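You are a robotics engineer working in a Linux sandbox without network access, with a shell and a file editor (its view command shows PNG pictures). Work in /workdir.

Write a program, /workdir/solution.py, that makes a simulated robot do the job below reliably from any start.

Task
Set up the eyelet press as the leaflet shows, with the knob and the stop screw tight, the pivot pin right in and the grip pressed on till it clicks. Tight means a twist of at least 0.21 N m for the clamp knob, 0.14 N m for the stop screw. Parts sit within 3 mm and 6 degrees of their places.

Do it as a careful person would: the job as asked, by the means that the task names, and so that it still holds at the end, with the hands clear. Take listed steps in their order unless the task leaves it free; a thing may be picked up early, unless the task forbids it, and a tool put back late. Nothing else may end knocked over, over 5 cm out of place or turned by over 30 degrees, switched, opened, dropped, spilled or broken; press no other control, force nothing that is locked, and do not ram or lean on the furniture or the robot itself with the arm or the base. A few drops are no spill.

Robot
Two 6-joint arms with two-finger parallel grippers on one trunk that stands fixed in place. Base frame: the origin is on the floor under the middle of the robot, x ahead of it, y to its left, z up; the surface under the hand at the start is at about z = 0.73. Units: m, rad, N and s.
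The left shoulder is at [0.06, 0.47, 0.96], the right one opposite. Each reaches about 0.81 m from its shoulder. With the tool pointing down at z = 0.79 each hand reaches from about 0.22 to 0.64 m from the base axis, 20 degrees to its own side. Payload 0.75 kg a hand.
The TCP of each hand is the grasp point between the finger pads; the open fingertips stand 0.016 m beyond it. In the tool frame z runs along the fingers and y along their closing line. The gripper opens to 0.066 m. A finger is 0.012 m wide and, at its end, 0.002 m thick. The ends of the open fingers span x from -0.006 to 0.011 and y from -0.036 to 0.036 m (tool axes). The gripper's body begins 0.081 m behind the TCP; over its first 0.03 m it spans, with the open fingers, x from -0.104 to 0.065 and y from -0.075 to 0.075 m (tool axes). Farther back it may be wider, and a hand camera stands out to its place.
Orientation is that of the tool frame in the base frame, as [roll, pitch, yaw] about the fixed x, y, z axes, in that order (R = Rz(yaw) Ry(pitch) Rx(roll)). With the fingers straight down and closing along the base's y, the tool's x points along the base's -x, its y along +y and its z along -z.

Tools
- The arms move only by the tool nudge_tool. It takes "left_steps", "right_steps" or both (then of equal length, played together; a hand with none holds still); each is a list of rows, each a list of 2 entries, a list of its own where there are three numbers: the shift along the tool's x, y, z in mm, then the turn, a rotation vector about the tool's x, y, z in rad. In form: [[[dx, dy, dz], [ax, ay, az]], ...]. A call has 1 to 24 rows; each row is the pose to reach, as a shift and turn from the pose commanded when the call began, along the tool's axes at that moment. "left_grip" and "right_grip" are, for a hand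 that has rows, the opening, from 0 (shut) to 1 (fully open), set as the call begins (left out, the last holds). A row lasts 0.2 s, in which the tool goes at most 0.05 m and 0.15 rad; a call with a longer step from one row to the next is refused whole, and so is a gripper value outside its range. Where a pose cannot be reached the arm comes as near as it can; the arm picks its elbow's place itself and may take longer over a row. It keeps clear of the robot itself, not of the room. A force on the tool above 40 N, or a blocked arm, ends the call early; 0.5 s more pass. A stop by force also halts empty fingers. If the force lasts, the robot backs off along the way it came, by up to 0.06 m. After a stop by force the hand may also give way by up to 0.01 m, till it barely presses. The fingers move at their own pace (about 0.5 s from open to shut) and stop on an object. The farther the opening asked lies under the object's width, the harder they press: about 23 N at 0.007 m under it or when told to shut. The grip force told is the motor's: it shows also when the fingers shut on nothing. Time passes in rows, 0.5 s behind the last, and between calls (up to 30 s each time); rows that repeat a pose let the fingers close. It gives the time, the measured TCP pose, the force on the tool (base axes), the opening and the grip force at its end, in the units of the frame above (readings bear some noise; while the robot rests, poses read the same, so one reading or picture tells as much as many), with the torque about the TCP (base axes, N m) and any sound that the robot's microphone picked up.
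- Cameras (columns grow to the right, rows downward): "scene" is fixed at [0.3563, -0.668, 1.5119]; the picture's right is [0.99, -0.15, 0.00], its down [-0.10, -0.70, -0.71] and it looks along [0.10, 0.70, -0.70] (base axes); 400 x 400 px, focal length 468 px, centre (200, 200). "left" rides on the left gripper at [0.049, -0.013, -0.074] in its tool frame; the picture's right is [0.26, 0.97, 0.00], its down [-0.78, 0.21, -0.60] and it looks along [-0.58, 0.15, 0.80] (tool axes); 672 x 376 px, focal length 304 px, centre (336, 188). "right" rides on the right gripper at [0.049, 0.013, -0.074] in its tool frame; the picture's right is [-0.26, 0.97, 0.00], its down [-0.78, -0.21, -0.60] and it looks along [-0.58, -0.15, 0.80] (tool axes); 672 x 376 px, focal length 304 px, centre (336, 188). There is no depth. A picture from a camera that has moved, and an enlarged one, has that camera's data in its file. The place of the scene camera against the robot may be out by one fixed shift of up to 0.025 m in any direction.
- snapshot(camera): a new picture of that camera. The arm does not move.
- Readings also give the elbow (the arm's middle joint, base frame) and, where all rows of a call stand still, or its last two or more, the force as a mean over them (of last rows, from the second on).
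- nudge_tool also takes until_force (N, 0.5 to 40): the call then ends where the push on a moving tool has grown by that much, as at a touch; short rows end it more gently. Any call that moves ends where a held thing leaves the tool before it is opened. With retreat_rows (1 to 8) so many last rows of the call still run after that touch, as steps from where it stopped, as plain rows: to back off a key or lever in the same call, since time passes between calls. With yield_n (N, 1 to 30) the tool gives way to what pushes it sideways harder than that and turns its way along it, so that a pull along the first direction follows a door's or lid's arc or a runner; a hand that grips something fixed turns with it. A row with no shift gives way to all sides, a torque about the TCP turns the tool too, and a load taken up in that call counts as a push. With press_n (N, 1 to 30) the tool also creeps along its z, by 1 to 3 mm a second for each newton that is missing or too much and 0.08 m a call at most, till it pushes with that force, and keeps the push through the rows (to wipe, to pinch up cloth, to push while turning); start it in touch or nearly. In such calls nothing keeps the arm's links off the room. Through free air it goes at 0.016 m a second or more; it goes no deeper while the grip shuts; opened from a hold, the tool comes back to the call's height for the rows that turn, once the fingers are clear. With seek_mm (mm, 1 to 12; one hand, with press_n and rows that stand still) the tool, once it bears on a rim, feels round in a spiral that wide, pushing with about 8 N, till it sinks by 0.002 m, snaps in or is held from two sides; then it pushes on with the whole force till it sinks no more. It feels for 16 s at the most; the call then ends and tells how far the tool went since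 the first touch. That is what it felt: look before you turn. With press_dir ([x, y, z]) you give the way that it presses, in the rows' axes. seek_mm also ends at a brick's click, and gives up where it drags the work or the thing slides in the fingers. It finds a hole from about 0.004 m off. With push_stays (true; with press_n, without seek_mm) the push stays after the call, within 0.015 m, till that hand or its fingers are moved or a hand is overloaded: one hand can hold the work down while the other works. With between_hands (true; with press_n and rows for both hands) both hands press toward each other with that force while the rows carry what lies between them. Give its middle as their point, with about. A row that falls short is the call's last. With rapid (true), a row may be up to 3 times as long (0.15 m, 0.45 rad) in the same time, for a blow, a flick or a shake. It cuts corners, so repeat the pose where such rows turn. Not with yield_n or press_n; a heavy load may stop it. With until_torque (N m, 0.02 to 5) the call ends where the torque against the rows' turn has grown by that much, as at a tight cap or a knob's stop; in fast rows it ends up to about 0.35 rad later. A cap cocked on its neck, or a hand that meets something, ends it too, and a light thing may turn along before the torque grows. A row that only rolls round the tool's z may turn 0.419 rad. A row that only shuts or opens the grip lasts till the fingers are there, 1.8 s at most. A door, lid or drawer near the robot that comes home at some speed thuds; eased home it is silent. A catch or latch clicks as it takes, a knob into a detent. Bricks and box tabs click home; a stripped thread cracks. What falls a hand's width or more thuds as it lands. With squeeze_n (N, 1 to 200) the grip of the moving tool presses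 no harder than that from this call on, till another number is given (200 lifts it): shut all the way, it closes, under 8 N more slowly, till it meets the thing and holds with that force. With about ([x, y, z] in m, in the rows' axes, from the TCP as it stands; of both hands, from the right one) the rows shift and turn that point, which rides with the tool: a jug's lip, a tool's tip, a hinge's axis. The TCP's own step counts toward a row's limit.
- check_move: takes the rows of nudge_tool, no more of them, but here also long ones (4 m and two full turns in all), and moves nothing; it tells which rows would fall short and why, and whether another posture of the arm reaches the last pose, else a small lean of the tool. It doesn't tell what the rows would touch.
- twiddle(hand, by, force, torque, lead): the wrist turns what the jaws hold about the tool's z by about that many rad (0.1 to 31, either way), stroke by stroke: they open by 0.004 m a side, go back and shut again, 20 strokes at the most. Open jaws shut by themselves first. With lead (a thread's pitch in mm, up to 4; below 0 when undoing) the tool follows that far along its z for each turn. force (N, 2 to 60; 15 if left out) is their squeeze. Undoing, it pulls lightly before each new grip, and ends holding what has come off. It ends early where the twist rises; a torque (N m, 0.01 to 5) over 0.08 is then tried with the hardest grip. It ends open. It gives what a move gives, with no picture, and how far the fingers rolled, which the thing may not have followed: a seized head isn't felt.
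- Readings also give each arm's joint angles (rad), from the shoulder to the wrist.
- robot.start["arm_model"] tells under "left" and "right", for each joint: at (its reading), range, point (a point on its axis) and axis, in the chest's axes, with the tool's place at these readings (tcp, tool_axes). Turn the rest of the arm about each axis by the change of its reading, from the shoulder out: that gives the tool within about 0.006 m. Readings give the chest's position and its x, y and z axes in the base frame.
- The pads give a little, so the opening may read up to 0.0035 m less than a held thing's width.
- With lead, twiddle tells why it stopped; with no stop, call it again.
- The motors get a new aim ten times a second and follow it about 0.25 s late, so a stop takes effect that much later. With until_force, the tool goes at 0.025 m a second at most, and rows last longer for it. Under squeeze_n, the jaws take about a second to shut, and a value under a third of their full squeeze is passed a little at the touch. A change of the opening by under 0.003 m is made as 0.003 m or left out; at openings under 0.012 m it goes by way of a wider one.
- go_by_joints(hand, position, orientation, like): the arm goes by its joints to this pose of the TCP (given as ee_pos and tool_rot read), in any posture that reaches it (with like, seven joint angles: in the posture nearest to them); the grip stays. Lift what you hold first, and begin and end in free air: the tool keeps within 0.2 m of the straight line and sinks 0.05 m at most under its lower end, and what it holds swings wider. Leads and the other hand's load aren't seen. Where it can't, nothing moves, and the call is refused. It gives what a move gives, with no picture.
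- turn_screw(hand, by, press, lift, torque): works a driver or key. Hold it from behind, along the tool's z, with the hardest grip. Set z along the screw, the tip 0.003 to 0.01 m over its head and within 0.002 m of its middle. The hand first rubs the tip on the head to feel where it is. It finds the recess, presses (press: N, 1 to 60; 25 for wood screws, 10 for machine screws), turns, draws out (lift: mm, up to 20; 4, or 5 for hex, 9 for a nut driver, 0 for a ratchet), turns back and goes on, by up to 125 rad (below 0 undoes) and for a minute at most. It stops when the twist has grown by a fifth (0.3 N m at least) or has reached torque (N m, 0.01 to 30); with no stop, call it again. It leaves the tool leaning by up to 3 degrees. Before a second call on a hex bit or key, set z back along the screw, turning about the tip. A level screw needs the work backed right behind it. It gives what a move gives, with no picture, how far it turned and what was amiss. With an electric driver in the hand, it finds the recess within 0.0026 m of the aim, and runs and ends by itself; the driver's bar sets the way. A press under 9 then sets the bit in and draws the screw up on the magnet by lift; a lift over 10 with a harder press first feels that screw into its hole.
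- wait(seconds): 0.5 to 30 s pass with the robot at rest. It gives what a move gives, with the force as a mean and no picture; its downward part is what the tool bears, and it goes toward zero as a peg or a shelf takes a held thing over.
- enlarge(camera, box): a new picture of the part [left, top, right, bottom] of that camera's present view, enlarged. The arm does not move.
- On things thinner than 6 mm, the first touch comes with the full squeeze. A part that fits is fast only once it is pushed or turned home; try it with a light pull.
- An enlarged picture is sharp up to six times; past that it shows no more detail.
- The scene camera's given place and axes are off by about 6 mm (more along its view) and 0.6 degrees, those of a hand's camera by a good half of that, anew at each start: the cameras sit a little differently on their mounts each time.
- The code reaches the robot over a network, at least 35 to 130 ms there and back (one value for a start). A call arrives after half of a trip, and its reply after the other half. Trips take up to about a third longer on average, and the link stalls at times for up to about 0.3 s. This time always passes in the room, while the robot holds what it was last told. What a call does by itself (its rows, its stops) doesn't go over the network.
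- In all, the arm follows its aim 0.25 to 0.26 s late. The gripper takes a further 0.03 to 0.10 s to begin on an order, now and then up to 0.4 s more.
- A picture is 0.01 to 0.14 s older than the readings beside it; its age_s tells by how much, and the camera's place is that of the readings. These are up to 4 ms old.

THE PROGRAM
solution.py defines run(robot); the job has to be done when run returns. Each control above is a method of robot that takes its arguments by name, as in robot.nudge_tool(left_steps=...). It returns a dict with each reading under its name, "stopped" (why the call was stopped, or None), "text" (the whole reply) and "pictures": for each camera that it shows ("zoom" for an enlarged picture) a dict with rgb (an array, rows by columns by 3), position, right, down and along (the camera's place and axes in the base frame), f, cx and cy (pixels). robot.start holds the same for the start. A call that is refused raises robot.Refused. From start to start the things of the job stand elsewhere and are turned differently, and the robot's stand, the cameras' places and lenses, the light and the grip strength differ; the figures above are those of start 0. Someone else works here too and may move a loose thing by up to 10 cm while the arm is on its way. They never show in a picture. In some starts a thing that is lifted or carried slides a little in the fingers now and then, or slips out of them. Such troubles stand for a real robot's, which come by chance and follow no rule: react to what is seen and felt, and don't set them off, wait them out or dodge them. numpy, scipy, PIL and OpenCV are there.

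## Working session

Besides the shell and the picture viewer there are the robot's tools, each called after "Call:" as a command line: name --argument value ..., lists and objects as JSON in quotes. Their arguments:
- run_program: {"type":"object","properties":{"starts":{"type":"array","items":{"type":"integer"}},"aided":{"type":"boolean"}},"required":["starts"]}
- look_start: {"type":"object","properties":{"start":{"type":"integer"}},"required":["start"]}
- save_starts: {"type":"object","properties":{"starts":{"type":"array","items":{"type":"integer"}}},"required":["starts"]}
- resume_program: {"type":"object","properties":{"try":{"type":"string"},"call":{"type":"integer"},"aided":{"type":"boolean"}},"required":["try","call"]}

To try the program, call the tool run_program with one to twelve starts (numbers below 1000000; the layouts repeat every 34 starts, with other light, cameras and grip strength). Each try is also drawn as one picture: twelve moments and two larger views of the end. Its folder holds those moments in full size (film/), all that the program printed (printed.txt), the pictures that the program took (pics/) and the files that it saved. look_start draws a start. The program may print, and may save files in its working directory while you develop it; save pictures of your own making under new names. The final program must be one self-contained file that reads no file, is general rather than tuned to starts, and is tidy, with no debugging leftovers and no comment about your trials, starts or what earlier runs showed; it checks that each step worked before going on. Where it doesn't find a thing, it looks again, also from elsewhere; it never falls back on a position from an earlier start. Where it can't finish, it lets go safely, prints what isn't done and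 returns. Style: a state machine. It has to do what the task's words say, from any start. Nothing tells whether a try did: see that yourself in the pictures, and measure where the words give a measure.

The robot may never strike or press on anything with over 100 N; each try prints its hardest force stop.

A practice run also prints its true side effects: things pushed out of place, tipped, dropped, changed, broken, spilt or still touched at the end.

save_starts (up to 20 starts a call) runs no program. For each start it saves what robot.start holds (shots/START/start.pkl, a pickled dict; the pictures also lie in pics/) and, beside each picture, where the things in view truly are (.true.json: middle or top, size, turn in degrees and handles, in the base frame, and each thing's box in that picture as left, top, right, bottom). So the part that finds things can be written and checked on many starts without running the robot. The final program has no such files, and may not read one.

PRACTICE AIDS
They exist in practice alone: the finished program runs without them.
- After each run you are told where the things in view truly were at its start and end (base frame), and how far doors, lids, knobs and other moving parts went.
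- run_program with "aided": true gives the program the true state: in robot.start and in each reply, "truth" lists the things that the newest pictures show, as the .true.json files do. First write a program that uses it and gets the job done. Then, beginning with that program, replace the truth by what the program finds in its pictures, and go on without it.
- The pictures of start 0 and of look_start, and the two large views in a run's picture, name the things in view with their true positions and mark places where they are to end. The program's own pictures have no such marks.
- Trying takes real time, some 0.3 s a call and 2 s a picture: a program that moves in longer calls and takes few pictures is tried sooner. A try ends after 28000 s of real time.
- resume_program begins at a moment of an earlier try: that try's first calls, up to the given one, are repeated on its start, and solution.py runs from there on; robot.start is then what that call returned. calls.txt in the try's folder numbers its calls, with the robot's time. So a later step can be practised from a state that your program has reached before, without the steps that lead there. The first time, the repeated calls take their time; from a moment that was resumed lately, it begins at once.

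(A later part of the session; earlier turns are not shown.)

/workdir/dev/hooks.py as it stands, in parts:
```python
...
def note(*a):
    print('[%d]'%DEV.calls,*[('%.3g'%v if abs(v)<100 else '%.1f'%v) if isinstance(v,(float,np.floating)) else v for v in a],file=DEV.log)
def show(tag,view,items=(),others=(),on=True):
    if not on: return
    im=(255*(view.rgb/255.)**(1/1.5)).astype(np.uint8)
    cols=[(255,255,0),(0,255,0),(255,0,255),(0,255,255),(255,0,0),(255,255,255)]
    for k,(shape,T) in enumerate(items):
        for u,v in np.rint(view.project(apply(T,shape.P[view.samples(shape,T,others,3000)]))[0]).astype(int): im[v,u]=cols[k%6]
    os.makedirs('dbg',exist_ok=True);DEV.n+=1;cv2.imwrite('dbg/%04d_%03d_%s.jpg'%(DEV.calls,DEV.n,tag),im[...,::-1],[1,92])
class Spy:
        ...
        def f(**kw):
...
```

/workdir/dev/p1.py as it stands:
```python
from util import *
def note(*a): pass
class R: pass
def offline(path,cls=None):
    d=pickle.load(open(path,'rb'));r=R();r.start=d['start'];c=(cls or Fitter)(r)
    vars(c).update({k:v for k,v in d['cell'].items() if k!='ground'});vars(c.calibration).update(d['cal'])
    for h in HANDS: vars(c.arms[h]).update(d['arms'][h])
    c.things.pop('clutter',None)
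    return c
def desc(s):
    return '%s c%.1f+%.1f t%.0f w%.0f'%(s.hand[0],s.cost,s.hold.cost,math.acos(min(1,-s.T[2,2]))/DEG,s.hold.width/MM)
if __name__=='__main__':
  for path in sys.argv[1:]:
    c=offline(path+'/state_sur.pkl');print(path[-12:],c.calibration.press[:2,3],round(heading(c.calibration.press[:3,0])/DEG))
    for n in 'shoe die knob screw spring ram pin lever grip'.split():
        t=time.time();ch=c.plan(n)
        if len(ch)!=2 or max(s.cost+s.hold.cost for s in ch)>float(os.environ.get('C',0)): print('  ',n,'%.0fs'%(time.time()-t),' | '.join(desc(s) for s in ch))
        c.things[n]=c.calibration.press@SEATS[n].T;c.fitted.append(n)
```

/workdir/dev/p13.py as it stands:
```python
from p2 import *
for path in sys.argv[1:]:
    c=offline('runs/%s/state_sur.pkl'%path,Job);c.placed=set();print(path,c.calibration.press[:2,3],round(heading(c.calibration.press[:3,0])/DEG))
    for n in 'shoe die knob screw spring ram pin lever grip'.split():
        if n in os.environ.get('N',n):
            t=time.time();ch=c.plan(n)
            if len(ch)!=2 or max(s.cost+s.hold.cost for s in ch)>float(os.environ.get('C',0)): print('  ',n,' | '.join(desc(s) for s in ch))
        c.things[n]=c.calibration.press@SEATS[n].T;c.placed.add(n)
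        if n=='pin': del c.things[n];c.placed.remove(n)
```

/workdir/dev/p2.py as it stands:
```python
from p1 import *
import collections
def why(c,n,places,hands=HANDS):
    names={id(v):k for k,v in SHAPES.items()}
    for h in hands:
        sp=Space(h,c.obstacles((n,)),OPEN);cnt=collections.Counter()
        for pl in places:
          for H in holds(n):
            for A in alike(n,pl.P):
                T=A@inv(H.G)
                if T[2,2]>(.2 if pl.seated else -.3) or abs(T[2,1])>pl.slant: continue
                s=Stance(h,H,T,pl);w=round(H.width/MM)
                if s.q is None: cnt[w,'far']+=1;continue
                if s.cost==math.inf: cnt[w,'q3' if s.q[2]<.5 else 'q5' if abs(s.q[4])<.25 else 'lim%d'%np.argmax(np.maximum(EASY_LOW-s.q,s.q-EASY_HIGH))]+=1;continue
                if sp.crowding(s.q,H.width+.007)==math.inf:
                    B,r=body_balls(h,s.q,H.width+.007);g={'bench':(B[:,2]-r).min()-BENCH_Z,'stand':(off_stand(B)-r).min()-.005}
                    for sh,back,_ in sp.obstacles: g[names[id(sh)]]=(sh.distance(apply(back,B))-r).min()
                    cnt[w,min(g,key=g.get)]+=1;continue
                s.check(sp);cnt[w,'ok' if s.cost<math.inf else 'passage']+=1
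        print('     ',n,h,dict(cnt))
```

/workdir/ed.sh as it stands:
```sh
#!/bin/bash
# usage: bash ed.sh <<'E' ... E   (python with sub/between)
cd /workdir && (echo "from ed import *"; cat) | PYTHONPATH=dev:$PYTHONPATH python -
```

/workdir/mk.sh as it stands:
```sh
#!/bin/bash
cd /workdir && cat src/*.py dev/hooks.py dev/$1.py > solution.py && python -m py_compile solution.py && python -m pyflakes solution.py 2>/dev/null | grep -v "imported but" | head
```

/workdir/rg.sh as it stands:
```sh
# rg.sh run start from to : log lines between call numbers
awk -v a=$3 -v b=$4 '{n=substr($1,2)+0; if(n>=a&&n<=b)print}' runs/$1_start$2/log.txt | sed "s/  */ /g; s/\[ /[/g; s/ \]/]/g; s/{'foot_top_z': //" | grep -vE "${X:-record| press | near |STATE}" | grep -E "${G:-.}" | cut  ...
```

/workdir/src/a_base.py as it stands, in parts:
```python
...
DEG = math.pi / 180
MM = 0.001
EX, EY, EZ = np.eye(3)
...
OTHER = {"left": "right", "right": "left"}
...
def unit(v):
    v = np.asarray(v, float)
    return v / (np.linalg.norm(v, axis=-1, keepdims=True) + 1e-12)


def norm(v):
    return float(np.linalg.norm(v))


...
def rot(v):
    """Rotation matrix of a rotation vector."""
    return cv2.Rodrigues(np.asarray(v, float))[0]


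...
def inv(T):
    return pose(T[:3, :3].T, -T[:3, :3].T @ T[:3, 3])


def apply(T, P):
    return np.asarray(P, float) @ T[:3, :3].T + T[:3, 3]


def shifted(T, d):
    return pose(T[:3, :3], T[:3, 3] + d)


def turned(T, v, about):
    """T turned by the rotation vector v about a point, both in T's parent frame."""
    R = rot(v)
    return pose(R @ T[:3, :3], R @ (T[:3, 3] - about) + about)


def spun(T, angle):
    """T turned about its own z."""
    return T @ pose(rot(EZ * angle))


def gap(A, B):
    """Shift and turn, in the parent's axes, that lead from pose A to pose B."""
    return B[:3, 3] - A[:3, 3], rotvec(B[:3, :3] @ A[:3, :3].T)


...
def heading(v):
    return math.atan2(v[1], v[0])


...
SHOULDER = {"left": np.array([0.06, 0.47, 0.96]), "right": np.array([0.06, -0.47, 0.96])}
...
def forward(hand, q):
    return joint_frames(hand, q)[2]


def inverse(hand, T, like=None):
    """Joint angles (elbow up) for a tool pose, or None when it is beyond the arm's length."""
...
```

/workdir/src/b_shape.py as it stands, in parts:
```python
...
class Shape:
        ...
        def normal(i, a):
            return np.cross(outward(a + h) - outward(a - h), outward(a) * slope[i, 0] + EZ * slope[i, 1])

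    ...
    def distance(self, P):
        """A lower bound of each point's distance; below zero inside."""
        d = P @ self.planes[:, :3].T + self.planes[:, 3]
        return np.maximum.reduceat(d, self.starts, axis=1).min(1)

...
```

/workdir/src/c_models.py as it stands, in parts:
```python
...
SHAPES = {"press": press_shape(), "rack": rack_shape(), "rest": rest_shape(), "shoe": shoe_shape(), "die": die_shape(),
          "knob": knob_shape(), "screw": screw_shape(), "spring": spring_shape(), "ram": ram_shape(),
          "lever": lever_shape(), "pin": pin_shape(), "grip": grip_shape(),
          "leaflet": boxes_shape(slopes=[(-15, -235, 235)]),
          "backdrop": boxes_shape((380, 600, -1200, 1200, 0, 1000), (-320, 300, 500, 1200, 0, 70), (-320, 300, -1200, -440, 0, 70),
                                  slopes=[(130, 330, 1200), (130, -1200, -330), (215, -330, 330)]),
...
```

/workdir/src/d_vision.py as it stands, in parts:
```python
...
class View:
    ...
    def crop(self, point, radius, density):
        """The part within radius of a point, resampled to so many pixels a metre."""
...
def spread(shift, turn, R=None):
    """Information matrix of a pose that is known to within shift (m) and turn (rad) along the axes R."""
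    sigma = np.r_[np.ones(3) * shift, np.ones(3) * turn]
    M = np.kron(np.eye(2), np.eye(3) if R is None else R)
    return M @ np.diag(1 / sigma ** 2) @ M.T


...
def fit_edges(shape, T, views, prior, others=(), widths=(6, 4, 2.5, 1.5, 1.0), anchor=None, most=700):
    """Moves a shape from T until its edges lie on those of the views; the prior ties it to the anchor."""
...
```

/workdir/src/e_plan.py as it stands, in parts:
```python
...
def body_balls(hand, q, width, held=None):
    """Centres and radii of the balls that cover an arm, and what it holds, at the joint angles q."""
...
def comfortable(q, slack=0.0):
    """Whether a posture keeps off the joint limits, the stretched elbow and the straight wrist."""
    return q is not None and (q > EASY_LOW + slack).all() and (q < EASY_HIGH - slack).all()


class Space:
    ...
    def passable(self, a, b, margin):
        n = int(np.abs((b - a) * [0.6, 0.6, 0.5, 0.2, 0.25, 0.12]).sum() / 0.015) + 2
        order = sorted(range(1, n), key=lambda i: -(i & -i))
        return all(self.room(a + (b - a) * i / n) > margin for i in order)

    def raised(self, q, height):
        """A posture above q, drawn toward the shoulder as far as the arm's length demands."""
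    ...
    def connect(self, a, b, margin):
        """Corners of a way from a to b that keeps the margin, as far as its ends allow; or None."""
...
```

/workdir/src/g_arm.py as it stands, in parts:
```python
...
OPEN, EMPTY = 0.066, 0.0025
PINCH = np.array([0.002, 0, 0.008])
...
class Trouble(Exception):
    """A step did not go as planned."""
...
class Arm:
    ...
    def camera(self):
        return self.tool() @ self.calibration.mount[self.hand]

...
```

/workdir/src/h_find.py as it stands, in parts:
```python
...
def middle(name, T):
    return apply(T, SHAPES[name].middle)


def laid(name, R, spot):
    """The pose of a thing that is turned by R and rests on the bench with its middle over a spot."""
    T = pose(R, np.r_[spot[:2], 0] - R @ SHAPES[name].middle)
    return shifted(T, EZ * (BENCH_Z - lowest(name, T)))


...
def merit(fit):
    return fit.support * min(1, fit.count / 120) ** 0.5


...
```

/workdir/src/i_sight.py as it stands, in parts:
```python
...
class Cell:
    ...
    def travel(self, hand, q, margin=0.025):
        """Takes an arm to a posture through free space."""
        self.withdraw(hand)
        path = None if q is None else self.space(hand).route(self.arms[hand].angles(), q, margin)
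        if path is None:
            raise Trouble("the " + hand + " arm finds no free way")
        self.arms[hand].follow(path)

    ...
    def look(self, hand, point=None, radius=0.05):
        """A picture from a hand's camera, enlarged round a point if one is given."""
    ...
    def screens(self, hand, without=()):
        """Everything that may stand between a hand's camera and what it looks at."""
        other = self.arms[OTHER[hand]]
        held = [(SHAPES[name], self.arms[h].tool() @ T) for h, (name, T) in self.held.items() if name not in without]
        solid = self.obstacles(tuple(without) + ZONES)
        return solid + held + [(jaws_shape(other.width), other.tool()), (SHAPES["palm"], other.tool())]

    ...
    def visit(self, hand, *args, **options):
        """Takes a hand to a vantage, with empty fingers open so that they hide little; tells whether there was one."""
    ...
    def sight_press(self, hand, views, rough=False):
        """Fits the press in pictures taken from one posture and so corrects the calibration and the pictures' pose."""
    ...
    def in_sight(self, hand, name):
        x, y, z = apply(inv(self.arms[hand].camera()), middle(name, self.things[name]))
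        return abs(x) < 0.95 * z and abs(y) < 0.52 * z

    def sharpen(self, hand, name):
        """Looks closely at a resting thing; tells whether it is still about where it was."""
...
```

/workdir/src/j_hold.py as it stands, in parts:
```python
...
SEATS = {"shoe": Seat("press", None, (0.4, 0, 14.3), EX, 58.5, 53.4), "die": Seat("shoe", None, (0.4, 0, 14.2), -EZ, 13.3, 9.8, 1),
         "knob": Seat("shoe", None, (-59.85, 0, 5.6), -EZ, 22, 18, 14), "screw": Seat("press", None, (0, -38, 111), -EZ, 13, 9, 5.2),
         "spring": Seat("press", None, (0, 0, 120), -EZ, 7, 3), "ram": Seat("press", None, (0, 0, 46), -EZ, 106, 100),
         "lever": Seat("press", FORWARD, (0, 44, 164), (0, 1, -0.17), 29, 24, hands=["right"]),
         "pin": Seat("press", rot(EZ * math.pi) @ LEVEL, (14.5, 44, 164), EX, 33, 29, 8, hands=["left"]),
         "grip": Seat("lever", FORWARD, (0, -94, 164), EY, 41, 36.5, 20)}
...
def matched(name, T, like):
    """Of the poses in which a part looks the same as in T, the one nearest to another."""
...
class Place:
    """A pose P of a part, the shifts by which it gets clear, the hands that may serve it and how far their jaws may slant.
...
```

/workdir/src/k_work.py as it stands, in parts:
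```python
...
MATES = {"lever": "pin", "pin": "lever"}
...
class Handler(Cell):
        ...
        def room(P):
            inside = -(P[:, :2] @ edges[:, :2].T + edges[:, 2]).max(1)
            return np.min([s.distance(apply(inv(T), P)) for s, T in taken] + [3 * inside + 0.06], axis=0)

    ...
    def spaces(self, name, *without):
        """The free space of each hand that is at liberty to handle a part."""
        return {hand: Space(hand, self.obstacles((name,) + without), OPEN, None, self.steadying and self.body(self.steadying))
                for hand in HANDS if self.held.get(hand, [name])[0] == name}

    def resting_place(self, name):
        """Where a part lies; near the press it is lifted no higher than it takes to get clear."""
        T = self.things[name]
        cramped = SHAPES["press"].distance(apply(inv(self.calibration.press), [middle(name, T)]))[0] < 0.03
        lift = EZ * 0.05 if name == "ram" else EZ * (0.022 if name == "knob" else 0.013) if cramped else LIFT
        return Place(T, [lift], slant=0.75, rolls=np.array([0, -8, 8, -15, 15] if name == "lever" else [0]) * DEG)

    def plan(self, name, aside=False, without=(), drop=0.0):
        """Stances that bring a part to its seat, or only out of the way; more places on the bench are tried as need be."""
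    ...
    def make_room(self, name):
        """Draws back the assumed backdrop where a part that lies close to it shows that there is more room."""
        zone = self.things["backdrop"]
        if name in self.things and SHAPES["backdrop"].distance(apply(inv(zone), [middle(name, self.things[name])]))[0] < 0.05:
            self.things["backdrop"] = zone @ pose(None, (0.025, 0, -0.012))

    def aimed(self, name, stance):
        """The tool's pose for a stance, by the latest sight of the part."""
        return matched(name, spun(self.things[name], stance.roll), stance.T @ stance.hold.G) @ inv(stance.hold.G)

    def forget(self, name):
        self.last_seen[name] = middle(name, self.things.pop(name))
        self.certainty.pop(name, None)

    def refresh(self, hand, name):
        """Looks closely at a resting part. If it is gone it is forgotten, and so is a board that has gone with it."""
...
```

```bash
cd /workdir && X=" press " bash rg.sh 037 2 878 891 | cut -c1-100 | uniq | awk '!s[$0]++' | head -24;  G="PLAN|inspect lever" bash rg.sh 037 2 740 811 | cut -c1-140; G="inspect lever|at part" bash rg.sh 037 2 822 870 | cut -c1-140
```

```text
[878] record lever 0.887 [338.1 -11.88 740.06] [0.01 1. 0.04] -3.13
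[878] STATE choosing lever
[878] STATE fetching lever
[878] PLAN pin 
[878] TROUBLE there is no way to handle the pin 
[878] STATE recovering lever
[879] STATE choosing lever
[879] STATE unloading lever
[883] inspect pin 0.726 289 [-0.14 0.05 0.17] [0.04 -0.19 -0.21] 16.5
[887] MOVED pin by [-1.17 -0.79 -1.] tilt 85 81 since 886
[889] record pin 0.671 [329.51 146.89 737.44] [-0.52 0.84 0.16] -1.17
[889] STATE choosing lever
[889] STATE fetching lever
[889] PLAN pin 
[889] TROUBLE there is no way to handle the pin 
[889] STATE recovering lever
[889] STATE finishing lever
[891] VERDICT shoe [2 -3 -1] die [2 -4 -1] knob [3 -3 -1] screw [3 -4 0] spring [3 -4 -1] ram [3 -4 
[891] END t 2251.1 {'shoe': 0.5, 'die': 0.25, 'knob': 0.5, 'screw': 0.5, 'spring': 0.25, 'ram': 0.5,
[891] DUMP end real 1553 robot 1310
[744] PLAN lever r c1.4+2.3 t1 | r c6.6+2.3 t90
[755] inspect lever 0.853 317 [1.79 0.49 -1.48] [0. 3.16 0.13] 15.4
[755] PLAN lever r c3.4+0.0 t3 | r c1.8+3.3 t0 | r c6.6+3.3 t90
[758] inspect lever 0.886 335 [-0.15 -0.15 -0.27] [0. 0.38 0.02] 15.4
[764] PLAN lever r c1.6+3.3 t0 | r c6.6+3.3 t90
[773] inspect lever 0.881 350 [-0.2 0.02 -0.08] [-0.01 1.75 0.16] 15.4
[773] PLAN lever r c2.1+0.0 t2 | r c1.8+3.8 t0 | r c6.6+3.8 t90
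[775] inspect lever 0.828 308 [-0.82 0. -0.31] [0.01 0.53 0.3] 15.4
[781] PLAN lever r c1.5+3.3 t11 | r c6.3+3.3 t90
[789] inspect lever 0.86 358 [-0.85 0.14 3.02] [-0.03 -1.84 0.14] 15.4
[789] PLAN lever r c0.8+0.0 t12 | r c1.8+3.8 t0 | r c6.6+3.8 t90
[791] inspect lever 0.875 351 [0.01 -0.06 0.63] [0.01 -0.39 -0.03] 15.4
[797] PLAN lever r c2.1+3.8 t2 | r c6.6+3.8 t90
[810] inspect lever 0.833 349 [-1.28 -0.12 0.17] [-0. 0.59 0.13] 15.7
[810] PLAN lever r c1.2+0.0 t1 | r c2.8+3.8 t10 | r c5.7+3.8 t90
[824] at part [-0.71 0.19 0.18]
[827] inspect lever 0.843 363 [-1.15 -0.04 0.34] [-0.05 0.89 0.31] 15.7
[829] inspect lever 0.845 363 [-0.75 0.01 0.] [-0.01 0.34 0.03] 15.7
[849] at part [0.54 -0.26 -0.03]
[852] inspect lever 0.808 348 [-0.51 0.06 -0.06] [0. 0.83 0.05] 15.4
[854] inspect lever 0.836 371 [-0.73 -0.45 0.53] [0. 0.04 0.12] 15.4
[866] at part [-0.46 -0.66 -0.41]
[869] inspect lever 0.822 348 [-1.16 -0.09 -0.21] [0.01 3.04 0.45] 15.4
```

```bash
cd /workdir && cat > dev/p18.py <<'E'
from p2 import *
c=offline('runs/037_start2/state_end.pkl',Job);B=inv(c.calibration.press)
names={id(v):k for k,v in SHAPES.items()}
c.things['lever']=laid('lever',rot(EZ*math.pi)@c.things['lever'][:3,:3],middle('lever',c.things['lever']))
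ch=c.plan('lever');print([desc(s) for s in ch]);pc=c.plan('pin');print([desc(s) for s in pc])
s=ch[-1];print('tool in press',(B@s.T)[:3],s.q,'G',s.hold.G[:3,3]/MM)
sp=c.spaces('lever')['right']
def gaps(q,w):
    Bl,r=body_balls('right',q,w);g={}
    for sh,back,_ in sp.obstacles:
        d=(sh.distance(apply(back,Bl))-r).min()
        if d<.01:g[names[id(sh)]]=round(d/MM,1)
    rv=c.booked['pin'];g['rival']=round((((cdist(Bl,rv[0])-rv[1]).min(1)-r).min()-.008)/MM,1);return g
print(gaps(s.q,.0153),gaps(s.q,.022))
for dx,a in ((0,0),(-1.3,.6),(-.2,1.75)):
    G=turned(shifted(s.hold.G,EX*dx*MM),EY*a*DEG,PINCH);c.held['right']=('lever',G);c.arms['right'].width=.0154;L=c.things.pop('lever')
    print(dx,a,[desc(x) for x in c.plan('lever')]);c.things['lever']=L
E
python dev/p18.py | cut -c1-250 | sed 's/np.float64//g'
```

```text
['r c1.2+2.3 t13 w15', 'r c5.7+2.3 t90 w15']
['l c1.1+1.0 t9 w18', 'l c0.5+1.0 t45 w18']
tool in press [[-0.17 -0.    0.98 -0.01]
 [-0.98  0.   -0.17 -0.03]
 [-0.   -1.   -0.    0.16]] [ 0.9   0.94  1.32 -2.06  1.06  0.83] G [-78.55   0.    -0.74]
{'screw': (5.3), 'rival': (20.0)} {'screw': (2.3), 'rival': (20.5)}
0 0 ['r c2.8+0.0 t10 w16', 'r c1.8+2.3 t0 w15', 'r c6.6+2.3 t90 w15']
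-1.3 0.6 ['r c2.5+0.0 t9 w16', 'r c1.8+2.3 t0 w15', 'r c6.6+2.3 t90 w15']
-0.2 1.75 ['r c2.5+0.0 t8 w16', 'r c1.8+2.3 t0 w15', 'r c6.6+2.3 t90 w15']
```

```bash
cd /workdir && G="PLAN|record screw|MOVED|TROUBLE|gripped|inspect" X=zzz bash rg.sh 037 8 335 368 | cut -c1-140 | head -32; sed -n 110,169p src/e_plan.py; cat > dev/p18.py <<'E'
from p2 import *
c=offline('runs/037_start6/state_end.pkl',Job);B=inv(c.calibration.press)
L=B@c.things['leaflet'];print('leaflet',L[:3,3],heading(L[:3,0])/DEG,'knob in leaflet',middle('knob',inv(c.things['leaflet'])@c.things['knob']),(B@c.things['backdrop'])[:3,3],c.things['knob'][:3,2])
why(c,'knob',[c.resting_place('knob')],['left'])
del c.things['leaflet'];why(c,'knob',[c.resting_place('knob')],['left'])
E
python dev/p18.py | cut -c1-250; ls runs/037_start6/dbg | grep -E "^023[0-3]"
```

```text
[337] record screw 0.591 [422.21 397.1 750.31] [0. 0. -1.] -3.81
[339] record screw 0.588 [422.39 397.38 750.72] [0. -0. -1.] -4.22
[341] gripped screw 9.6 28.2
[343] inspect screw 0.647 205 [0.98 -0.24 -1.99] [0.4 1.25 0.34] 9.6
[343] PLAN screw l c2.6+0.0 t51 | l c2.0+1.4 t40 | l c0.5+1.4 t50
[346] inspect screw 0.605 204 [0.11 -0.09 -0.11] [-0.01 -0.3 -0.01] 9.6
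[350] MOVED screw by [-7.28 5.99 0.] tilt 90 90 since 349
[352] record screw 0.592 [323.34 159.44 740.85] [0.46 0.89 0.] -2.04
[352] PLAN screw l c1.9+1.4 t40 | l c0.5+1.4 t50
[356] record screw 0.632 [322.21 156.38 741.03] [0.46 0.89 0.] -2.12
[358] record screw 0.56 [322.08 155.99 741.48] [0.46 0.89 -0.04] -0.671
[361] gripped screw 20.5 28
[363] inspect screw 0.803 189 [-0.93 0.13 -1.48] [0.59 -2.8 0.73] 20.5
[363] PLAN screw l c0.5+0.0 t53
[365] TROUBLE the left arm was stopped: stopped in row 10 (left hand): the held thing left the tool; the commanded pose is now the measured 
        return q - [0, 2 * height, 0, 0, 0, 0]

    def escape(self, q, margin):
        """Postures that lead from q by short steps to where there is more room."""
        path = [q]
        while len(path) < 8 and (room := self.room(path[-1])) < 1.3 * margin:
            T, options = forward(self.hand, path[-1]), []
            for d in itertools.product((-1, 0, 1), (-1, 0, 1), (1, 0)):
                step, beyond = (inverse(self.hand, shifted(T, unit(d) * length)) for length in (0.01, 0.03))
                if comfortable(step) and comfortable(beyond) and np.abs(step - path[-1]).max() < 0.3:
                    gain = self.room(step) - room
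                    options.append((min(gain, 10 * gain) + (self.room(beyond) - room) / 2, step))
            gain, step = max(options, key=lambda option: option[0], default=(0, q))
            if gain < 0.001:
                break
            path.append(step)
        return path

    def route(self, a, b, margin):
        """Postures that lead from a to b through free space, the closer together the less room there is; or None."""
        out, back = self.escape(a, margin), self.escape(b, margin)
        between = self.connect(out[-1], back[-1], margin)
        if between is None:
            return None
        path = [a]
        for q in out[1:] + between + back[-2::-1]:
            while (left := norm((q - path[-1]) * LEVERS)) > 1e-6:
                path.append(path[-1] + (q - path[-1]) * min(1, np.clip(1.2 * self.room(path[-1]), 0.007, 0.034) / left))
        return path[1:-1] + [b]

    def connect(self, a, b, margin):
        """Corners of a way from a to b that keeps the margin, as far as its ends allow; or None."""
        least = min(self.room(a), self.room(b))
        margin = min(margin, 0.8 * least - 0.0005, least - 0.0005)
        if self.passable(a, b, margin):
            return [b]
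        for height in (0.04, 0.09, 0.16, 0.24):
            path = [a, self.raised(a, height), self.raised(b, height), b]
            if all(self.passable(p, q, margin) for p, q in zip(path, path[1:])):
                return path[1:]
        return self.explore(a, b, margin) or self.explore(a, b, min(margin, margin / 2))

    def explore(self, a, b, margin):
        """Grows a random tree from each end until the two meet."""
        rng = np.random.default_rng(1)
        low = np.maximum(np.minimum(a, b) - [0.6, 0.9, 0.6, 0.8, 0.5, 0.8], EASY_LOW)
        high = np.minimum(np.maximum(a, b) + [0.3, 0.1, 0.6, 0.8, 0.5, 0.8], EASY_HIGH)
        trees = [[[a]], [[b]]]
        for k in range(1500):
            own, other = trees[k % 2], trees[1 - k % 2]
            aim = rng.uniform(low, high)
            branch = min(own, key=lambda p: norm(p[-1] - aim))
            tip = branch[-1] + (aim - branch[-1]) * min(1, rng.uniform(0.1, 0.6) / norm(aim - branch[-1]))
            if self.room(tip) > margin and self.passable(branch[-1], tip, margin):
                own.append(branch + [tip])
                mate = min(other, key=lambda p: norm(p[-1] - tip))
                if self.passable(tip, mate[-1], margin):
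                    path = own[-1] + mate[::-1]
                    return (path[::-1] if k % 2 else path)[1:]
        return None
leaflet [ 0.18 -0.08 -0.  ] 0.11048415895528282 knob in leaflet [-0.02  0.3   0.01] [ 0.  0. -0.] [-0.86 -0.52  0.  ]
      knob left {(27, 'far'): 1029, (27, 'lim1'): 93, (27, 'bench'): 33, (27, 'q5'): 4, (27, 'q3'): 5, (5, 'far'): 68, (5, 'lim1'): 1}
      knob left {(27, 'far'): 1029, (27, 'lim1'): 93, (27, 'bench'): 33, (27, 'q5'): 4, (27, 'q3'): 5, (5, 'far'): 68, (5, 'lim1'): 1}
0230_075_knob_try.jpg
0233_076_knob_conf.jpg
```

```bash
cd /workdir && grep -n -A7 "def crop" src/d_vision.py && bash ed.sh <<'E'
sub('j_','slant = 0.8 if held and k == 0 else place.slant','slant = max(place.slant, 0.8 if held and k == 0 else 0)')
sub('n_','''            self.make_room(self.moving)
''','''            self.make_room(self.moving)
            if self.moving in MATES:
                self.plan(self.moving)
''')
sub('n_','"""Makes the next move toward holding the part that is due before its seat."""','"""Makes the next move toward holding the part that is due before its seat; a mate that finds no way books its stance first."""')
sub('e_','''    def route(self, a, b, margin):''','''    def skim(self, a, b, margin):
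        """A posture, if there is one, up to which a part can be carried low, where a fall does little harm."""
        A, B = forward(self.hand, a), forward(self.hand, b)
        for share in (0.9, 0.75, 0.6, 0.45, 0.3) * bool(self.held is not None and B[2, 3] > A[2, 3] + 0.04):
            q = inverse(self.hand, shifted(A, gap(A, B)[0] * (share, share, 0)))
            if comfortable(q) and self.room(q) > margin and self.passable(a, q, 0.8 * margin):
                if self.passable(q, self.raised(q, 0.16), margin):
                    return [q]
        return []

    def route(self, a, b, margin):''')
sub('e_','''        between = self.connect(out[-1], back[-1], margin)
''','''        out += self.skim(out[-1], back[-1], margin)
        between = self.connect(out[-1], back[-1], margin)
''')
sub('k_','''        reach = [np.abs(''','''        tight += 2 * np.maximum(-0.15 - apply(inv(self.calibration.press), cells)[:, 0], 0)
        reach = [np.abs(''')
between('k_','    def resting_place(self, name):','        cramped =','''    def resting_place(self, name):
        """Where a part lies. It leaves its seat the way it came, and near the press it is lifted no higher than need be."""
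        T, seat, frame = self.things[name], SEATS[name], self.frame(name)
        way, d = frame[:3, :3] @ seat.way, gap(matched(name, T, frame @ seat.T), frame @ seat.T)[0]
        if -0.004 < d @ way < seat.rim and norm(np.cross(d, way)) < 0.004:
            return Place(T, [way * (d @ way - seat.entry)], slant=0.75)
''')
between('i_','    def in_sight(self, hand, name):','    def sharpen(','''    def in_sight(self, hand, name):
        """Whether a hand's camera has a thing in view; the lever has to show both its ends, or its length tells nothing."""
        T = self.things[name]
        ends = middle(name, T) + np.outer((-1, 1), T[:3, 2]) * SHAPES[name].radius * (name == "lever")
        return all(abs(x) < 0.95 * z and abs(y) < 0.52 * z for x, y, z in apply(inv(self.arms[hand].camera()), ends))

''')
sub('k_','''        arm.opening = OPEN
        self.travel(hand, inverse(hand, shifted(T, stance.back * 0.06)))
''','''        arm.opening = OPEN
        if name == "lever":
            self.view_afresh(hand, name)
            self.aimed(name, stance)
        self.travel(hand, inverse(hand, shifted(T, stance.back * 0.06)))
''')
sub('k_','''            if norm(gap(T, stance.T)[0]) > 0.006 or norm(gap(T, stance.T)[1]) > 10 * DEG:
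                raise Trouble("the " + name + " lies otherwise than was thought")
''','')
sub('k_','''by the latest sight of the part."""
        return matched(name, spun(self.things[name], stance.roll), stance.T @ stance.hold.G) @ inv(stance.hold.G)
''','''by the latest sight of the part, which has to agree with the plan."""
        T = matched(name, spun(self.things[name], stance.roll), stance.T @ stance.hold.G) @ inv(stance.hold.G)
        if norm(gap(T, stance.T)[0]) > 0.006 or norm(gap(T, stance.T)[1]) > 10 * DEG:
            raise Trouble("the " + name + " lies otherwise than was thought")
        return T
''')
sub('k_','''        if not self.in_sight(hand, name):
            self.visit(hand, middle(name, P), 0.17 + SHAPES[name].radius, without=[name])
        self.refresh(hand, name)
''','''        self.view_afresh(hand, name)
''')
sub('k_','''    def seize(self, name, stance):''','''    def view_afresh(self, hand, name):
        if name == "lever" or not self.in_sight(hand, name):
            self.visit(hand, middle(name, self.things[name]), 0.17 + SHAPES[name].radius, without=[name])
        self.refresh(hand, name)

    def seize(self, name, stance):''')
sub('i_','''            prior = np.linalg.inv(np.linalg.inv(prior) + np.outer(spin, spin))
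''','''            slide = np.r_[T[:3, 2], 0, 0, 0] / 0.0002 * (name == "lever")
            prior = np.linalg.inv(np.linalg.inv(prior) + np.outer(spin, spin)) + np.outer(slide, slide)
''')
sub('l_','''        elif not self.sight_press(eye, [self.look(eye), view]):
            return
''','''        elif not self.sight_press(eye, [self.look(eye), view]):
            return
        elif name == "lever":
            self.gauge_lever(hand, view.crop(tip, 0.04, 2500))
''')
sub('l_','''    def sight_seat(self, hand, eye):''','''    def gauge_lever(self, hand, view):
        """Finds in a side view how far the lever sticks out of the fingers, which that hand's own camera cannot tell."""
        tool, others = self.arms[hand].tool(), self.screens(OTHER[hand], ["lever"])
        T = tool @ self.held[hand][1]
        fits = [fit_edges(SHAPES["lever"], shifted(T, T[:3, 2] * d * MM), [view], spread(0.002, 0.01), others, (6, 4, 2.5, 1.5), most=300)
                for d in range(-21, 22, 3)]
        fit = max(fits, key=lambda f: merit(f) - 3 * norm(gap(T, f.T)[0]))
        note("gauge", merit(fit), fit.count, gap(T, fit.T)[0] @ T[:3, :3] / MM, np.round([merit(f) for f in fits], 2))
        show("gauge", view, [(SHAPES["lever"], fit.T)], others)
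        if merit(fit) > 0.5:
            self.held[hand] = ("lever", inv(tool) @ shifted(T, T[:3, 2] * (gap(T, fit.T)[0] @ T[:3, 2])))

    def sight_seat(self, hand, eye):''')
sub('l_','''        side = unit((SHOULDER[other] - mouth) * (1, 1, 0)) + 0.6 * EZ
        return other == self.steadying or self.visit(other, mouth, 0.17, side, without=[name], room=0.03)''','''        return other == self.steadying or self.visit(other, mouth, 0.17, self.broadside(other, name, mouth), without=[name], room=0.03)''')
sub('l_','''    def watch(self, hand):''','''    def broadside(self, hand, name, point):
        """The side from which a hand can well look across a part's way in."""
        side = unit((SHOULDER[hand] - point) * (1, 1, 0)) + 0.65 * EZ
        way = self.frame(name)[:3, :3] @ SEATS[name].way * (1, 1, 0)
        return side - 0.8 * way * (side @ way)

    def watch(self, hand):''')
sub('l_','if watched is None and (attempt or np.trace','if watched is None and (attempt or name == "lever" or np.trace')
sub('m_','''        place, way = self.frame(name) @ seat.T, self.frame(name)[:3, :3] @ seat.way * (1, 1, 0)
''','''        place = self.frame(name) @ seat.T
''')
sub('m_','''            side = unit((SHOULDER[eye] - spot) * (1, 1, 0)) + 0.7 * EZ + self.rng.normal(size=3) * 0.1
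''','''            side = self.broadside(eye, name, spot) + self.rng.normal(size=3) * 0.1
''')
sub('m_','side - 0.8 * way * (side @ way), without=SEATS','side, without=SEATS')
sub('n_','''"ram": "lever", "lever": "pin"}''','''"ram": "lever"}''')
sub('n_','''            self.placed.remove(name)
            self.forget(name)
''','''            undone = {name, "pin", "grip"} if name == "lever" else {name}
            self.placed, self.checked = self.placed - undone, self.checked - undone
            self.forget(name)
''')
sub('n_','if locked or name in self.secured - {"shoe", "pin"}:','if locked or name in self.secured - {"shoe", "pin"} or self.reviewed and name == "lever":')
E
./mk.sh t10; N="lever pin" python dev/p13.py 037_start2 037_start6 037_start8 | cut -c1-200
```

```text
25:    def crop(self, point, radius, density):
26-        """The part within radius of a point, resampled to so many pixels a metre."""
27-        uv, depth = self.project(point)
28-        low = np.clip(uv - radius * self.f / depth, 0, self.size - 24).astype(int)
29-        high = np.clip(uv + radius * self.f / depth, low + 24, self.size).astype(int)
30-        scale = min(density * depth / self.f, 2.0)
31-        rgb = cv2.resize(self.rgb[low[1]:high[1], low[0]:high[0]], None, fx=scale, fy=scale,
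32-                         interpolation=cv2.INTER_AREA if scale < 1 else cv2.INTER_CUBIC)
037_start2 [ 0.58 -0.03] 11
   pin r c1.0+1.0 t0 w18 | r c1.5+1.0 t5 w18 | l c1.2+0.9 t5 w18 | l c0.3+0.9 t46 w18
   lever r c0.1+1.3 t0 w12 | r c9.6+1.3 t52 w12 | r c2.0+2.3 t0 w15 | r c7.2+2.3 t90 w15
037_start6 [ 0.52 -0.08] -4
   pin r c1.1+1.0 t0 w18 | r c1.3+1.0 t5 w18 | l c1.2+0.9 t5 w18 | l c0.4+0.9 t46 w18
   lever r c0.2+0.1 t20 w12 | r c0.2+0.1 t20 w12
037_start8 [0.5  0.02] 7
   pin r c1.3+0.9 t10 w18 | r c1.3+0.9 t5 w18 | l c1.3+0.9 t5 w18 | l c0.2+0.9 t18 w18
   lever r c2.5+0.3 t41 w12 | r c0.5+0.3 t40 w12
```

Call:
run_program --starts '[2,4,0,1,3,5,10,13]' --aided true

```text
start 2: the program ran to its end; ended at 1096 s after 401 calls; force stops 0; side effects: none; picture: runs/038_start2/film.png
truly, at the start (base frame, m): die shoe middle [0.395, 0.303, 0.735], turned 63.0 degrees; eyelet die middle [0.383, -0.019, 0.742], turned -58.0 degrees; return spring middle [0.363, 0.175, 0.743], turned -22.0 degrees; press ram middle [0.552, 0.246, 0.797], turned -79.0 degrees; press lever middle [0.532, -0.195, 0.762], turned 171.0 degrees; pivot pin middle [0.441, -0.177, 0.755], turned -64.0 degrees; clamp knob middle [0.624, 0.227, 0.744], turned 103.0 degrees; stop screw middle [0.509, 0.218, 0.753], turned -23.0 degrees; lever grip middle [0.49, -0.27, 0.759], turned -65.0 degrees; tooling rack middle [0.496, 0.207, 0.752], turned -79.0 degrees; lever rest middle [0.497, -0.216, 0.742], turned -64.0 degrees; rewind button middle [0.425, 0.488, 0.747], turned -79.0 degrees
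truly, at the end (base frame, m): die shoe middle [0.552, -0.042, 0.749], turned -79.0 degrees; eyelet die middle [0.583, -0.032, 0.762], turned -131.0 degrees; return spring middle [0.363, 0.175, 0.743], turned -22.0 degrees; press ram middle [0.552, 0.246, 0.797], turned -79.0 degrees; press lever middle [0.532, -0.195, 0.762], turned 171.0 degrees; pivot pin middle [0.441, -0.177, 0.755], turned -64.0 degrees; clamp knob middle [0.526, -0.047, 0.755], turned 162.0 degrees; stop screw middle [0.509, 0.218, 0.753], turned -23.0 degrees; lever grip middle [0.49, -0.27, 0.759], turned -65.0 degrees; rewind button middle [0.425, 0.488, 0.747], turned -79.0 degrees; spring drum middle [0.472, 0.552, 0.746], turned -79.0 degrees; small parts board middle [0.45, 0.519, 0.741], turned -79.0 degrees; brake ring middle [0.482, 0.5, 0.751], turned -79.0 degrees; lower tape shell middle [0.337, 0.775, 0.74], turned -99.0 degrees
Not fitted, or not confirmed: die, screw, spring, ram, lever, pin, grip

start 4: the program ran to its end; ended at 2081 s after 847 calls; force stops 0; side effects: none; picture: runs/038_start4/film.png
truly, at the start (base frame, m): die shoe middle [0.389, 0.113, 0.735], turned 68.0 degrees; eyelet die middle [0.439, 0.098, 0.752], turned -125.0 degrees; return spring middle [0.323, 0.257, 0.74], turned 151.0 degrees; press ram middle [0.493, 0.346, 0.797], turned -95.0 degrees; press lever middle [0.483, -0.192, 0.762], turned 136.0 degrees; pivot pin middle [0.42, -0.126, 0.755], turned -99.0 degrees; clamp knob middle [0.532, 0.163, 0.744], turned 72.0 degrees; stop screw middle [0.369, 0.244, 0.738], turned -5.0 degrees; lever grip middle [0.406, -0.23, 0.759], turned -100.0 degrees; lever rest middle [0.443, -0.19, 0.742], turned -99.0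 degrees; tooling rack middle [0.428, 0.323, 0.752], turned -95.0 degrees
truly, at the end (base frame, m): die shoe middle [0.48, 0.03, 0.749], turned -98.0 degrees; eyelet die middle [0.513, 0.025, 0.756], turned -143.0 degrees; press ram middle [0.513, 0.025, 0.831], turned 45.0 degrees; press lever middle [0.506, -0.014, 0.894], turned 74.0 degrees; pivot pin middle [0.509, 0.07, 0.894], turned -98.0 degrees; clamp knob middle [0.453, 0.033, 0.755], turned 147.0 degrees; stop screw middle [0.507, -0.012, 0.858], turned 93.0 degrees; lever grip middle [0.493, -0.101, 0.893], turned -6.0 degrees; board cover middle [0.39, -0.543, 0.743], turned -8.0 degrees
The press is set up.

start 0: the program ran to its end; ended at 2853 s after 1229 calls; force stops 0; side effects: none; picture: runs/038_start0/film.png
truly, at the start (base frame, m): die shoe middle [0.449, 0.027, 0.735], turned 37.0 degrees; eyelet die middle [0.529, 0.167, 0.742], turned 111.0 degrees; return spring middle [0.346, 0.043, 0.743], turned 83.0 degrees; press ram middle [0.462, 0.241, 0.797], turned -72.0 degrees; press lever middle [0.574, -0.23, 0.762], turned -171.0 degrees; pivot pin middle [0.483, -0.241, 0.755], turned -46.0 degrees; clamp knob middle [0.541, 0.322, 0.744], turned 20.0 degrees; stop screw middle [0.427, 0.302, 0.741], turned 154.0 degrees; lever grip middle [0.558, -0.314, 0.759], turned -46.0 degrees; tooling rack middle [0.411, 0.196, 0.752], turned -72.0 degrees; lever rest middle [0.549, -0.261, 0.742], turned -46.0 degrees
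truly, at the end (base frame, m): die shoe middle [0.521, -0.047, 0.749], turned -76.0 degrees; eyelet die middle [0.553, -0.039, 0.756], turned 86.0 degrees; return spring middle [0.552, -0.04, 0.863], turned 124.0 degrees; press ram middle [0.553, -0.039, 0.831], turned 148.0 degrees; press lever middle [0.561, -0.078, 0.894], turned 92.0 degrees; pivot pin middle [0.533, 0.001, 0.894], turned -77.0 degrees; clamp knob middle [0.495, -0.054, 0.755], turned 128.0 degrees; stop screw middle [0.562, -0.076, 0.858], turned -77.0 degrees; lever grip middle [0.581, -0.164, 0.893], turned 16.0 degrees; rewind button middle [0.369, 0.477, 0.747], turned -76.0 degrees; spring drum middle [0.412, 0.542, 0.746], turned -76.0 degrees; small parts board middle [0.392, 0.508, 0.741], turned -76.0 degrees; brake ring middle [0.425, 0.49, 0.751], turned -76.0 degrees; lower tape shell middle [0.266, 0.759, 0.74], turned -96.0 degrees; tape spool middle [0.295, 0.848, 0.737], turned -61.0 degrees
The press is set up.

start 1: the program ran to its end; ended at 2290 s after 944 calls; force stops 0; side effects: none; picture: runs/038_start1/film.png
truly, at the start (base frame, m): die shoe middle [0.272, 0.179, 0.735], turned -92.0 degrees; eyelet die middle [0.334, 0.28, 0.742], turned 22.0 degrees; return spring middle [0.369, 0.029, 0.743], turned 145.0 degrees; press ram middle [0.37, 0.401, 0.797], turned -82.0 degrees; press lever middle [0.553, -0.067, 0.762], turned -172.0 degrees; pivot pin middle [0.461, -0.077, 0.755], turned -47.0 degrees; clamp knob middle [0.439, 0.298, 0.744], turned -92.0 degrees; stop screw middle [0.398, 0.261, 0.741], turned -12.0 degrees; lever grip middle [0.535, -0.151, 0.759], turned -47.0 degrees; tooling rack middle [0.313, 0.364, 0.752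], turned -82.0 degrees; lever rest middle [0.527, -0.098, 0.742], turned -47.0 degrees
truly, at the end (base frame, m): die shoe middle [0.423, 0.097, 0.749], turned -77.0 degrees; eyelet die middle [0.455, 0.104, 0.756], turned -39.0 degrees; return spring middle [0.455, 0.103, 0.863], turned -169.0 degrees; press ram middle [0.455, 0.104, 0.831], turned -146.0 degrees; press lever middle [0.463, 0.066, 0.894], turned 93.0 degrees; pivot pin middle [0.435, 0.145, 0.894], turned -77.0 degrees; clamp knob middle [0.397, 0.09, 0.755], turned -111.0 degrees; stop screw middle [0.464, 0.067, 0.858], turned -160.0 degrees; lever grip middle [0.483, -0.021, 0.893], turned 14.0 degrees; tooling rack middle [0.313, 0.364, 0.752], turned -82.0 degrees
The press is set up.

start 3: the program ran to its end; ended at 2442 s after 1029 calls; force stops 0; side effects: none; picture: runs/038_start3/film.png
truly, at the start (base frame, m): die shoe middle [0.293, 0.047, 0.735], turned 74.0 degrees; eyelet die middle [0.379, 0.384, 0.742], turned -167.0 degrees; return spring middle [0.451, 0.213, 0.74], turned -2.0 degrees; press ram middle [0.56, 0.315, 0.797], turned -92.0 degrees; press lever middle [0.333, -0.15, 0.762], turned 144.0 degrees; pivot pin middle [0.26, -0.093, 0.755], turned -91.0 degrees; clamp knob middle [0.501, 0.147, 0.744], turned -78.0 degrees; stop screw middle [0.42, 0.174, 0.741], turned 53.0 degrees; lever grip middle [0.262, -0.198, 0.759], turned -91.0 degrees; lever rest middle [0.293, -0.154, 0.742], turned -91.0 degrees; tooling rack middle [0.497, 0.29, 0.752], turned -92.0 degrees
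truly, at the end (base frame, m): die shoe middle [0.428, 0.009, 0.749], turned -94.0 degrees; return spring middle [0.462, 0.006, 0.863], turned -70.0 degrees; press ram middle [0.462, 0.007, 0.831], turned 18.0 degrees; press lever middle [0.459, -0.033, 0.894], turned 85.0 degrees; pivot pin middle [0.455, 0.051, 0.894], turned -96.0 degrees; clamp knob middle [0.402, 0.01, 0.755], turned 168.0 degrees; stop screw middle [0.459, -0.031, 0.858], turned -34.0 degrees; lever grip middle [0.454, -0.121, 0.893], turned -1.0 degrees; board cover middle [0.381, -0.569, 0.743], turned -4.0 degrees
The press is set up.

start 5: the program ran to its end; ended at 268 s after 99 calls; force stops 0; side effects: none; picture: runs/038_start5/film.png
truly, at the start (base frame, m): die shoe middle [0.321, 0.023, 0.735], turned 86.0 degrees; eyelet die middle [0.242, 0.147, 0.742], turned 111.0 degrees; return spring middle [0.531, 0.28, 0.743], turned 86.0 degrees; press ram middle [0.379, 0.294, 0.797], turned -56.0 degrees; press lever middle [0.517, -0.09, 0.762], turned -153.0 degrees; pivot pin middle [0.433, -0.129, 0.755], turned -28.0 degrees; clamp knob middle [0.444, 0.174, 0.744], turned 97.0 degrees; stop screw middle [0.311, 0.239, 0.753], turned -109.0 degrees; lever grip middle [0.527, -0.175, 0.759], turned -28.0 degrees; tooling rack middle [0.344, 0.236, 0.752], turned -56.0 degrees; lever rest middle [0.502, -0.128, 0.742], turned -28.0 degrees; brake ring middle [0.242, 0.484, 0.751], turned -57.0 degrees; small parts board middle [0.205, 0.489, 0.741], turned -57.0 degrees
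truly, at the end (base frame, m): die shoe middle [0.321, 0.023, 0.735], turned 86.0 degrees; eyelet die middle [0.242, 0.147, 0.742], turned 111.0 degrees; return spring middle [0.531, 0.28, 0.743], turned 86.0 degrees; press ram middle [0.379, 0.294, 0.797], turned -56.0 degrees; press lever middle [0.317, 0.093, 0.738], turned -180.0 degrees; pivot pin middle [0.433, -0.129, 0.755], turned -28.0 degrees; clamp knob middle [0.444, 0.174, 0.744], turned 97.0 degrees; stop screw middle [0.311, 0.239, 0.753], turned -109.0 degrees; lever grip middle [0.527, -0.175, 0.759], turned -28.0 degrees; sewing tape leaflet middle [0.325, 0.77, 0.863], turned -57.0 degrees; brake ring middle [0.242, 0.484, 0.751], turned -57.0 degrees; small parts board middle [0.205, 0.489, 0.741], turned -57.0 degrees
Not fitted, or not confirmed: shoe, die, knob, screw, spring, ram, lever, pin, grip

start 10: the program ran to its end; ended at 2547 s after 974 calls; force stops 0; side effects: none; picture: runs/038_start10/film.png
truly, at the start (base frame, m): die shoe middle [0.314, 0.106, 0.735], turned 19.0 degrees; return spring middle [0.383, 0.087, 0.74], turned -170.0 degrees; press ram middle [0.248, 0.441, 0.797], turned -64.0 degrees; press lever middle [0.433, -0.032, 0.762], turned -164.0 degrees; pivot pin middle [0.343, -0.054, 0.755], turned -39.0 degrees; clamp knob middle [0.424, 0.315, 0.744], turned 55.0 degrees; stop screw middle [0.333, 0.271, 0.741], turned -144.0 degrees; lever grip middle [0.427, -0.117, 0.759], turned -39.0 degrees; lever rest middle [0.411, -0.066, 0.742], turned -39.0 degrees; eyelet press leaflet middle [0.607, 0.394, 0.863], turned -54.0 degrees; tooling rack middle [0.204, 0.389, 0.752], turned -64.0 degrees
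truly, at the end (base frame, m): die shoe middle [0.403, 0.154, 0.749], turned -58.0 degrees; eyelet die middle [0.431, 0.171, 0.756], turned -31.0 degrees; return spring middle [0.431, 0.171, 0.863], turned -26.0 degrees; press ram middle [0.432, 0.172, 0.831], turned -110.0 degrees; press lever middle [0.451, 0.138, 0.894], turned 116.0 degrees; pivot pin middle [0.399, 0.203, 0.894], turned -58.0 degrees; clamp knob middle [0.381, 0.139, 0.755], turned -135.0 degrees; stop screw middle [0.452, 0.14, 0.858], turned -82.0 degrees; lever grip middle [0.497, 0.062, 0.893], turned 32.0 degrees; tooling rack middle [0.204, 0.389, 0.752], turned -64.0 degrees
The press is set up.

start 13: the program ran to its end; ended at 265 s after 111 calls; force stops 0; side effects: none; picture: runs/038_start13/film.png
truly, at the start (base frame, m): die shoe middle [0.375, 0.177, 0.735], turned 56.0 degrees; eyelet die middle [0.334, 0.284, 0.742], turned -132.0 degrees; return spring middle [0.296, 0.148, 0.743], turned -63.0 degrees; press ram middle [0.486, 0.452, 0.797], turned -93.0 degrees; press lever middle [0.474, -0.103, 0.762], turned 150.0 degrees; pivot pin middle [0.396, -0.053, 0.755], turned -85.0 degrees; clamp knob middle [0.476, 0.268, 0.744], turned 6.0 degrees; stop screw middle [0.442, 0.31, 0.741], turned 103.0 degrees; lever grip middle [0.409, -0.158, 0.759], turned -85.0 degrees; lever rest middle [0.435, -0.11, 0.742], turned -85.0 degrees; tooling rack middle [0.423, 0.428, 0.752], turned -93.0 degrees; eyelet press leaflet middle [0.68, 0.094, 0.863], turned -90.0 degrees
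truly, at the end (base frame, m): die shoe middle [0.365, 0.194, 0.735], turned -179.0 degrees; eyelet die middle [0.334, 0.284, 0.742], turned -132.0 degrees; return spring middle [0.296, 0.148, 0.743], turned -63.0 degrees; press ram middle [0.486, 0.452, 0.797], turned -93.0 degrees; clamp knob middle [0.476, 0.268, 0.744], turned 6.0 degrees; stop screw middle [0.442, 0.31, 0.741], turned 103.0 degrees; rewind button middle [0.38, 0.651, 0.747], turned -84.0 degrees; brake ring middle [0.438, 0.657, 0.751], turned -84.0 degrees; small parts board middle [0.407, 0.679, 0.741], turned -84.0 degrees; spring drum middle [0.432, 0.709, 0.746], turned -84.0 degrees; tooling rack middle [0.423, 0.428, 0.752], turned -93.0 degrees; board cover middle [0.507, -0.467, 0.743], turned 6.0 degrees
Not fitted, or not confirmed: shoe, die, knob, screw, spring, ram, lever, pin, grip
```

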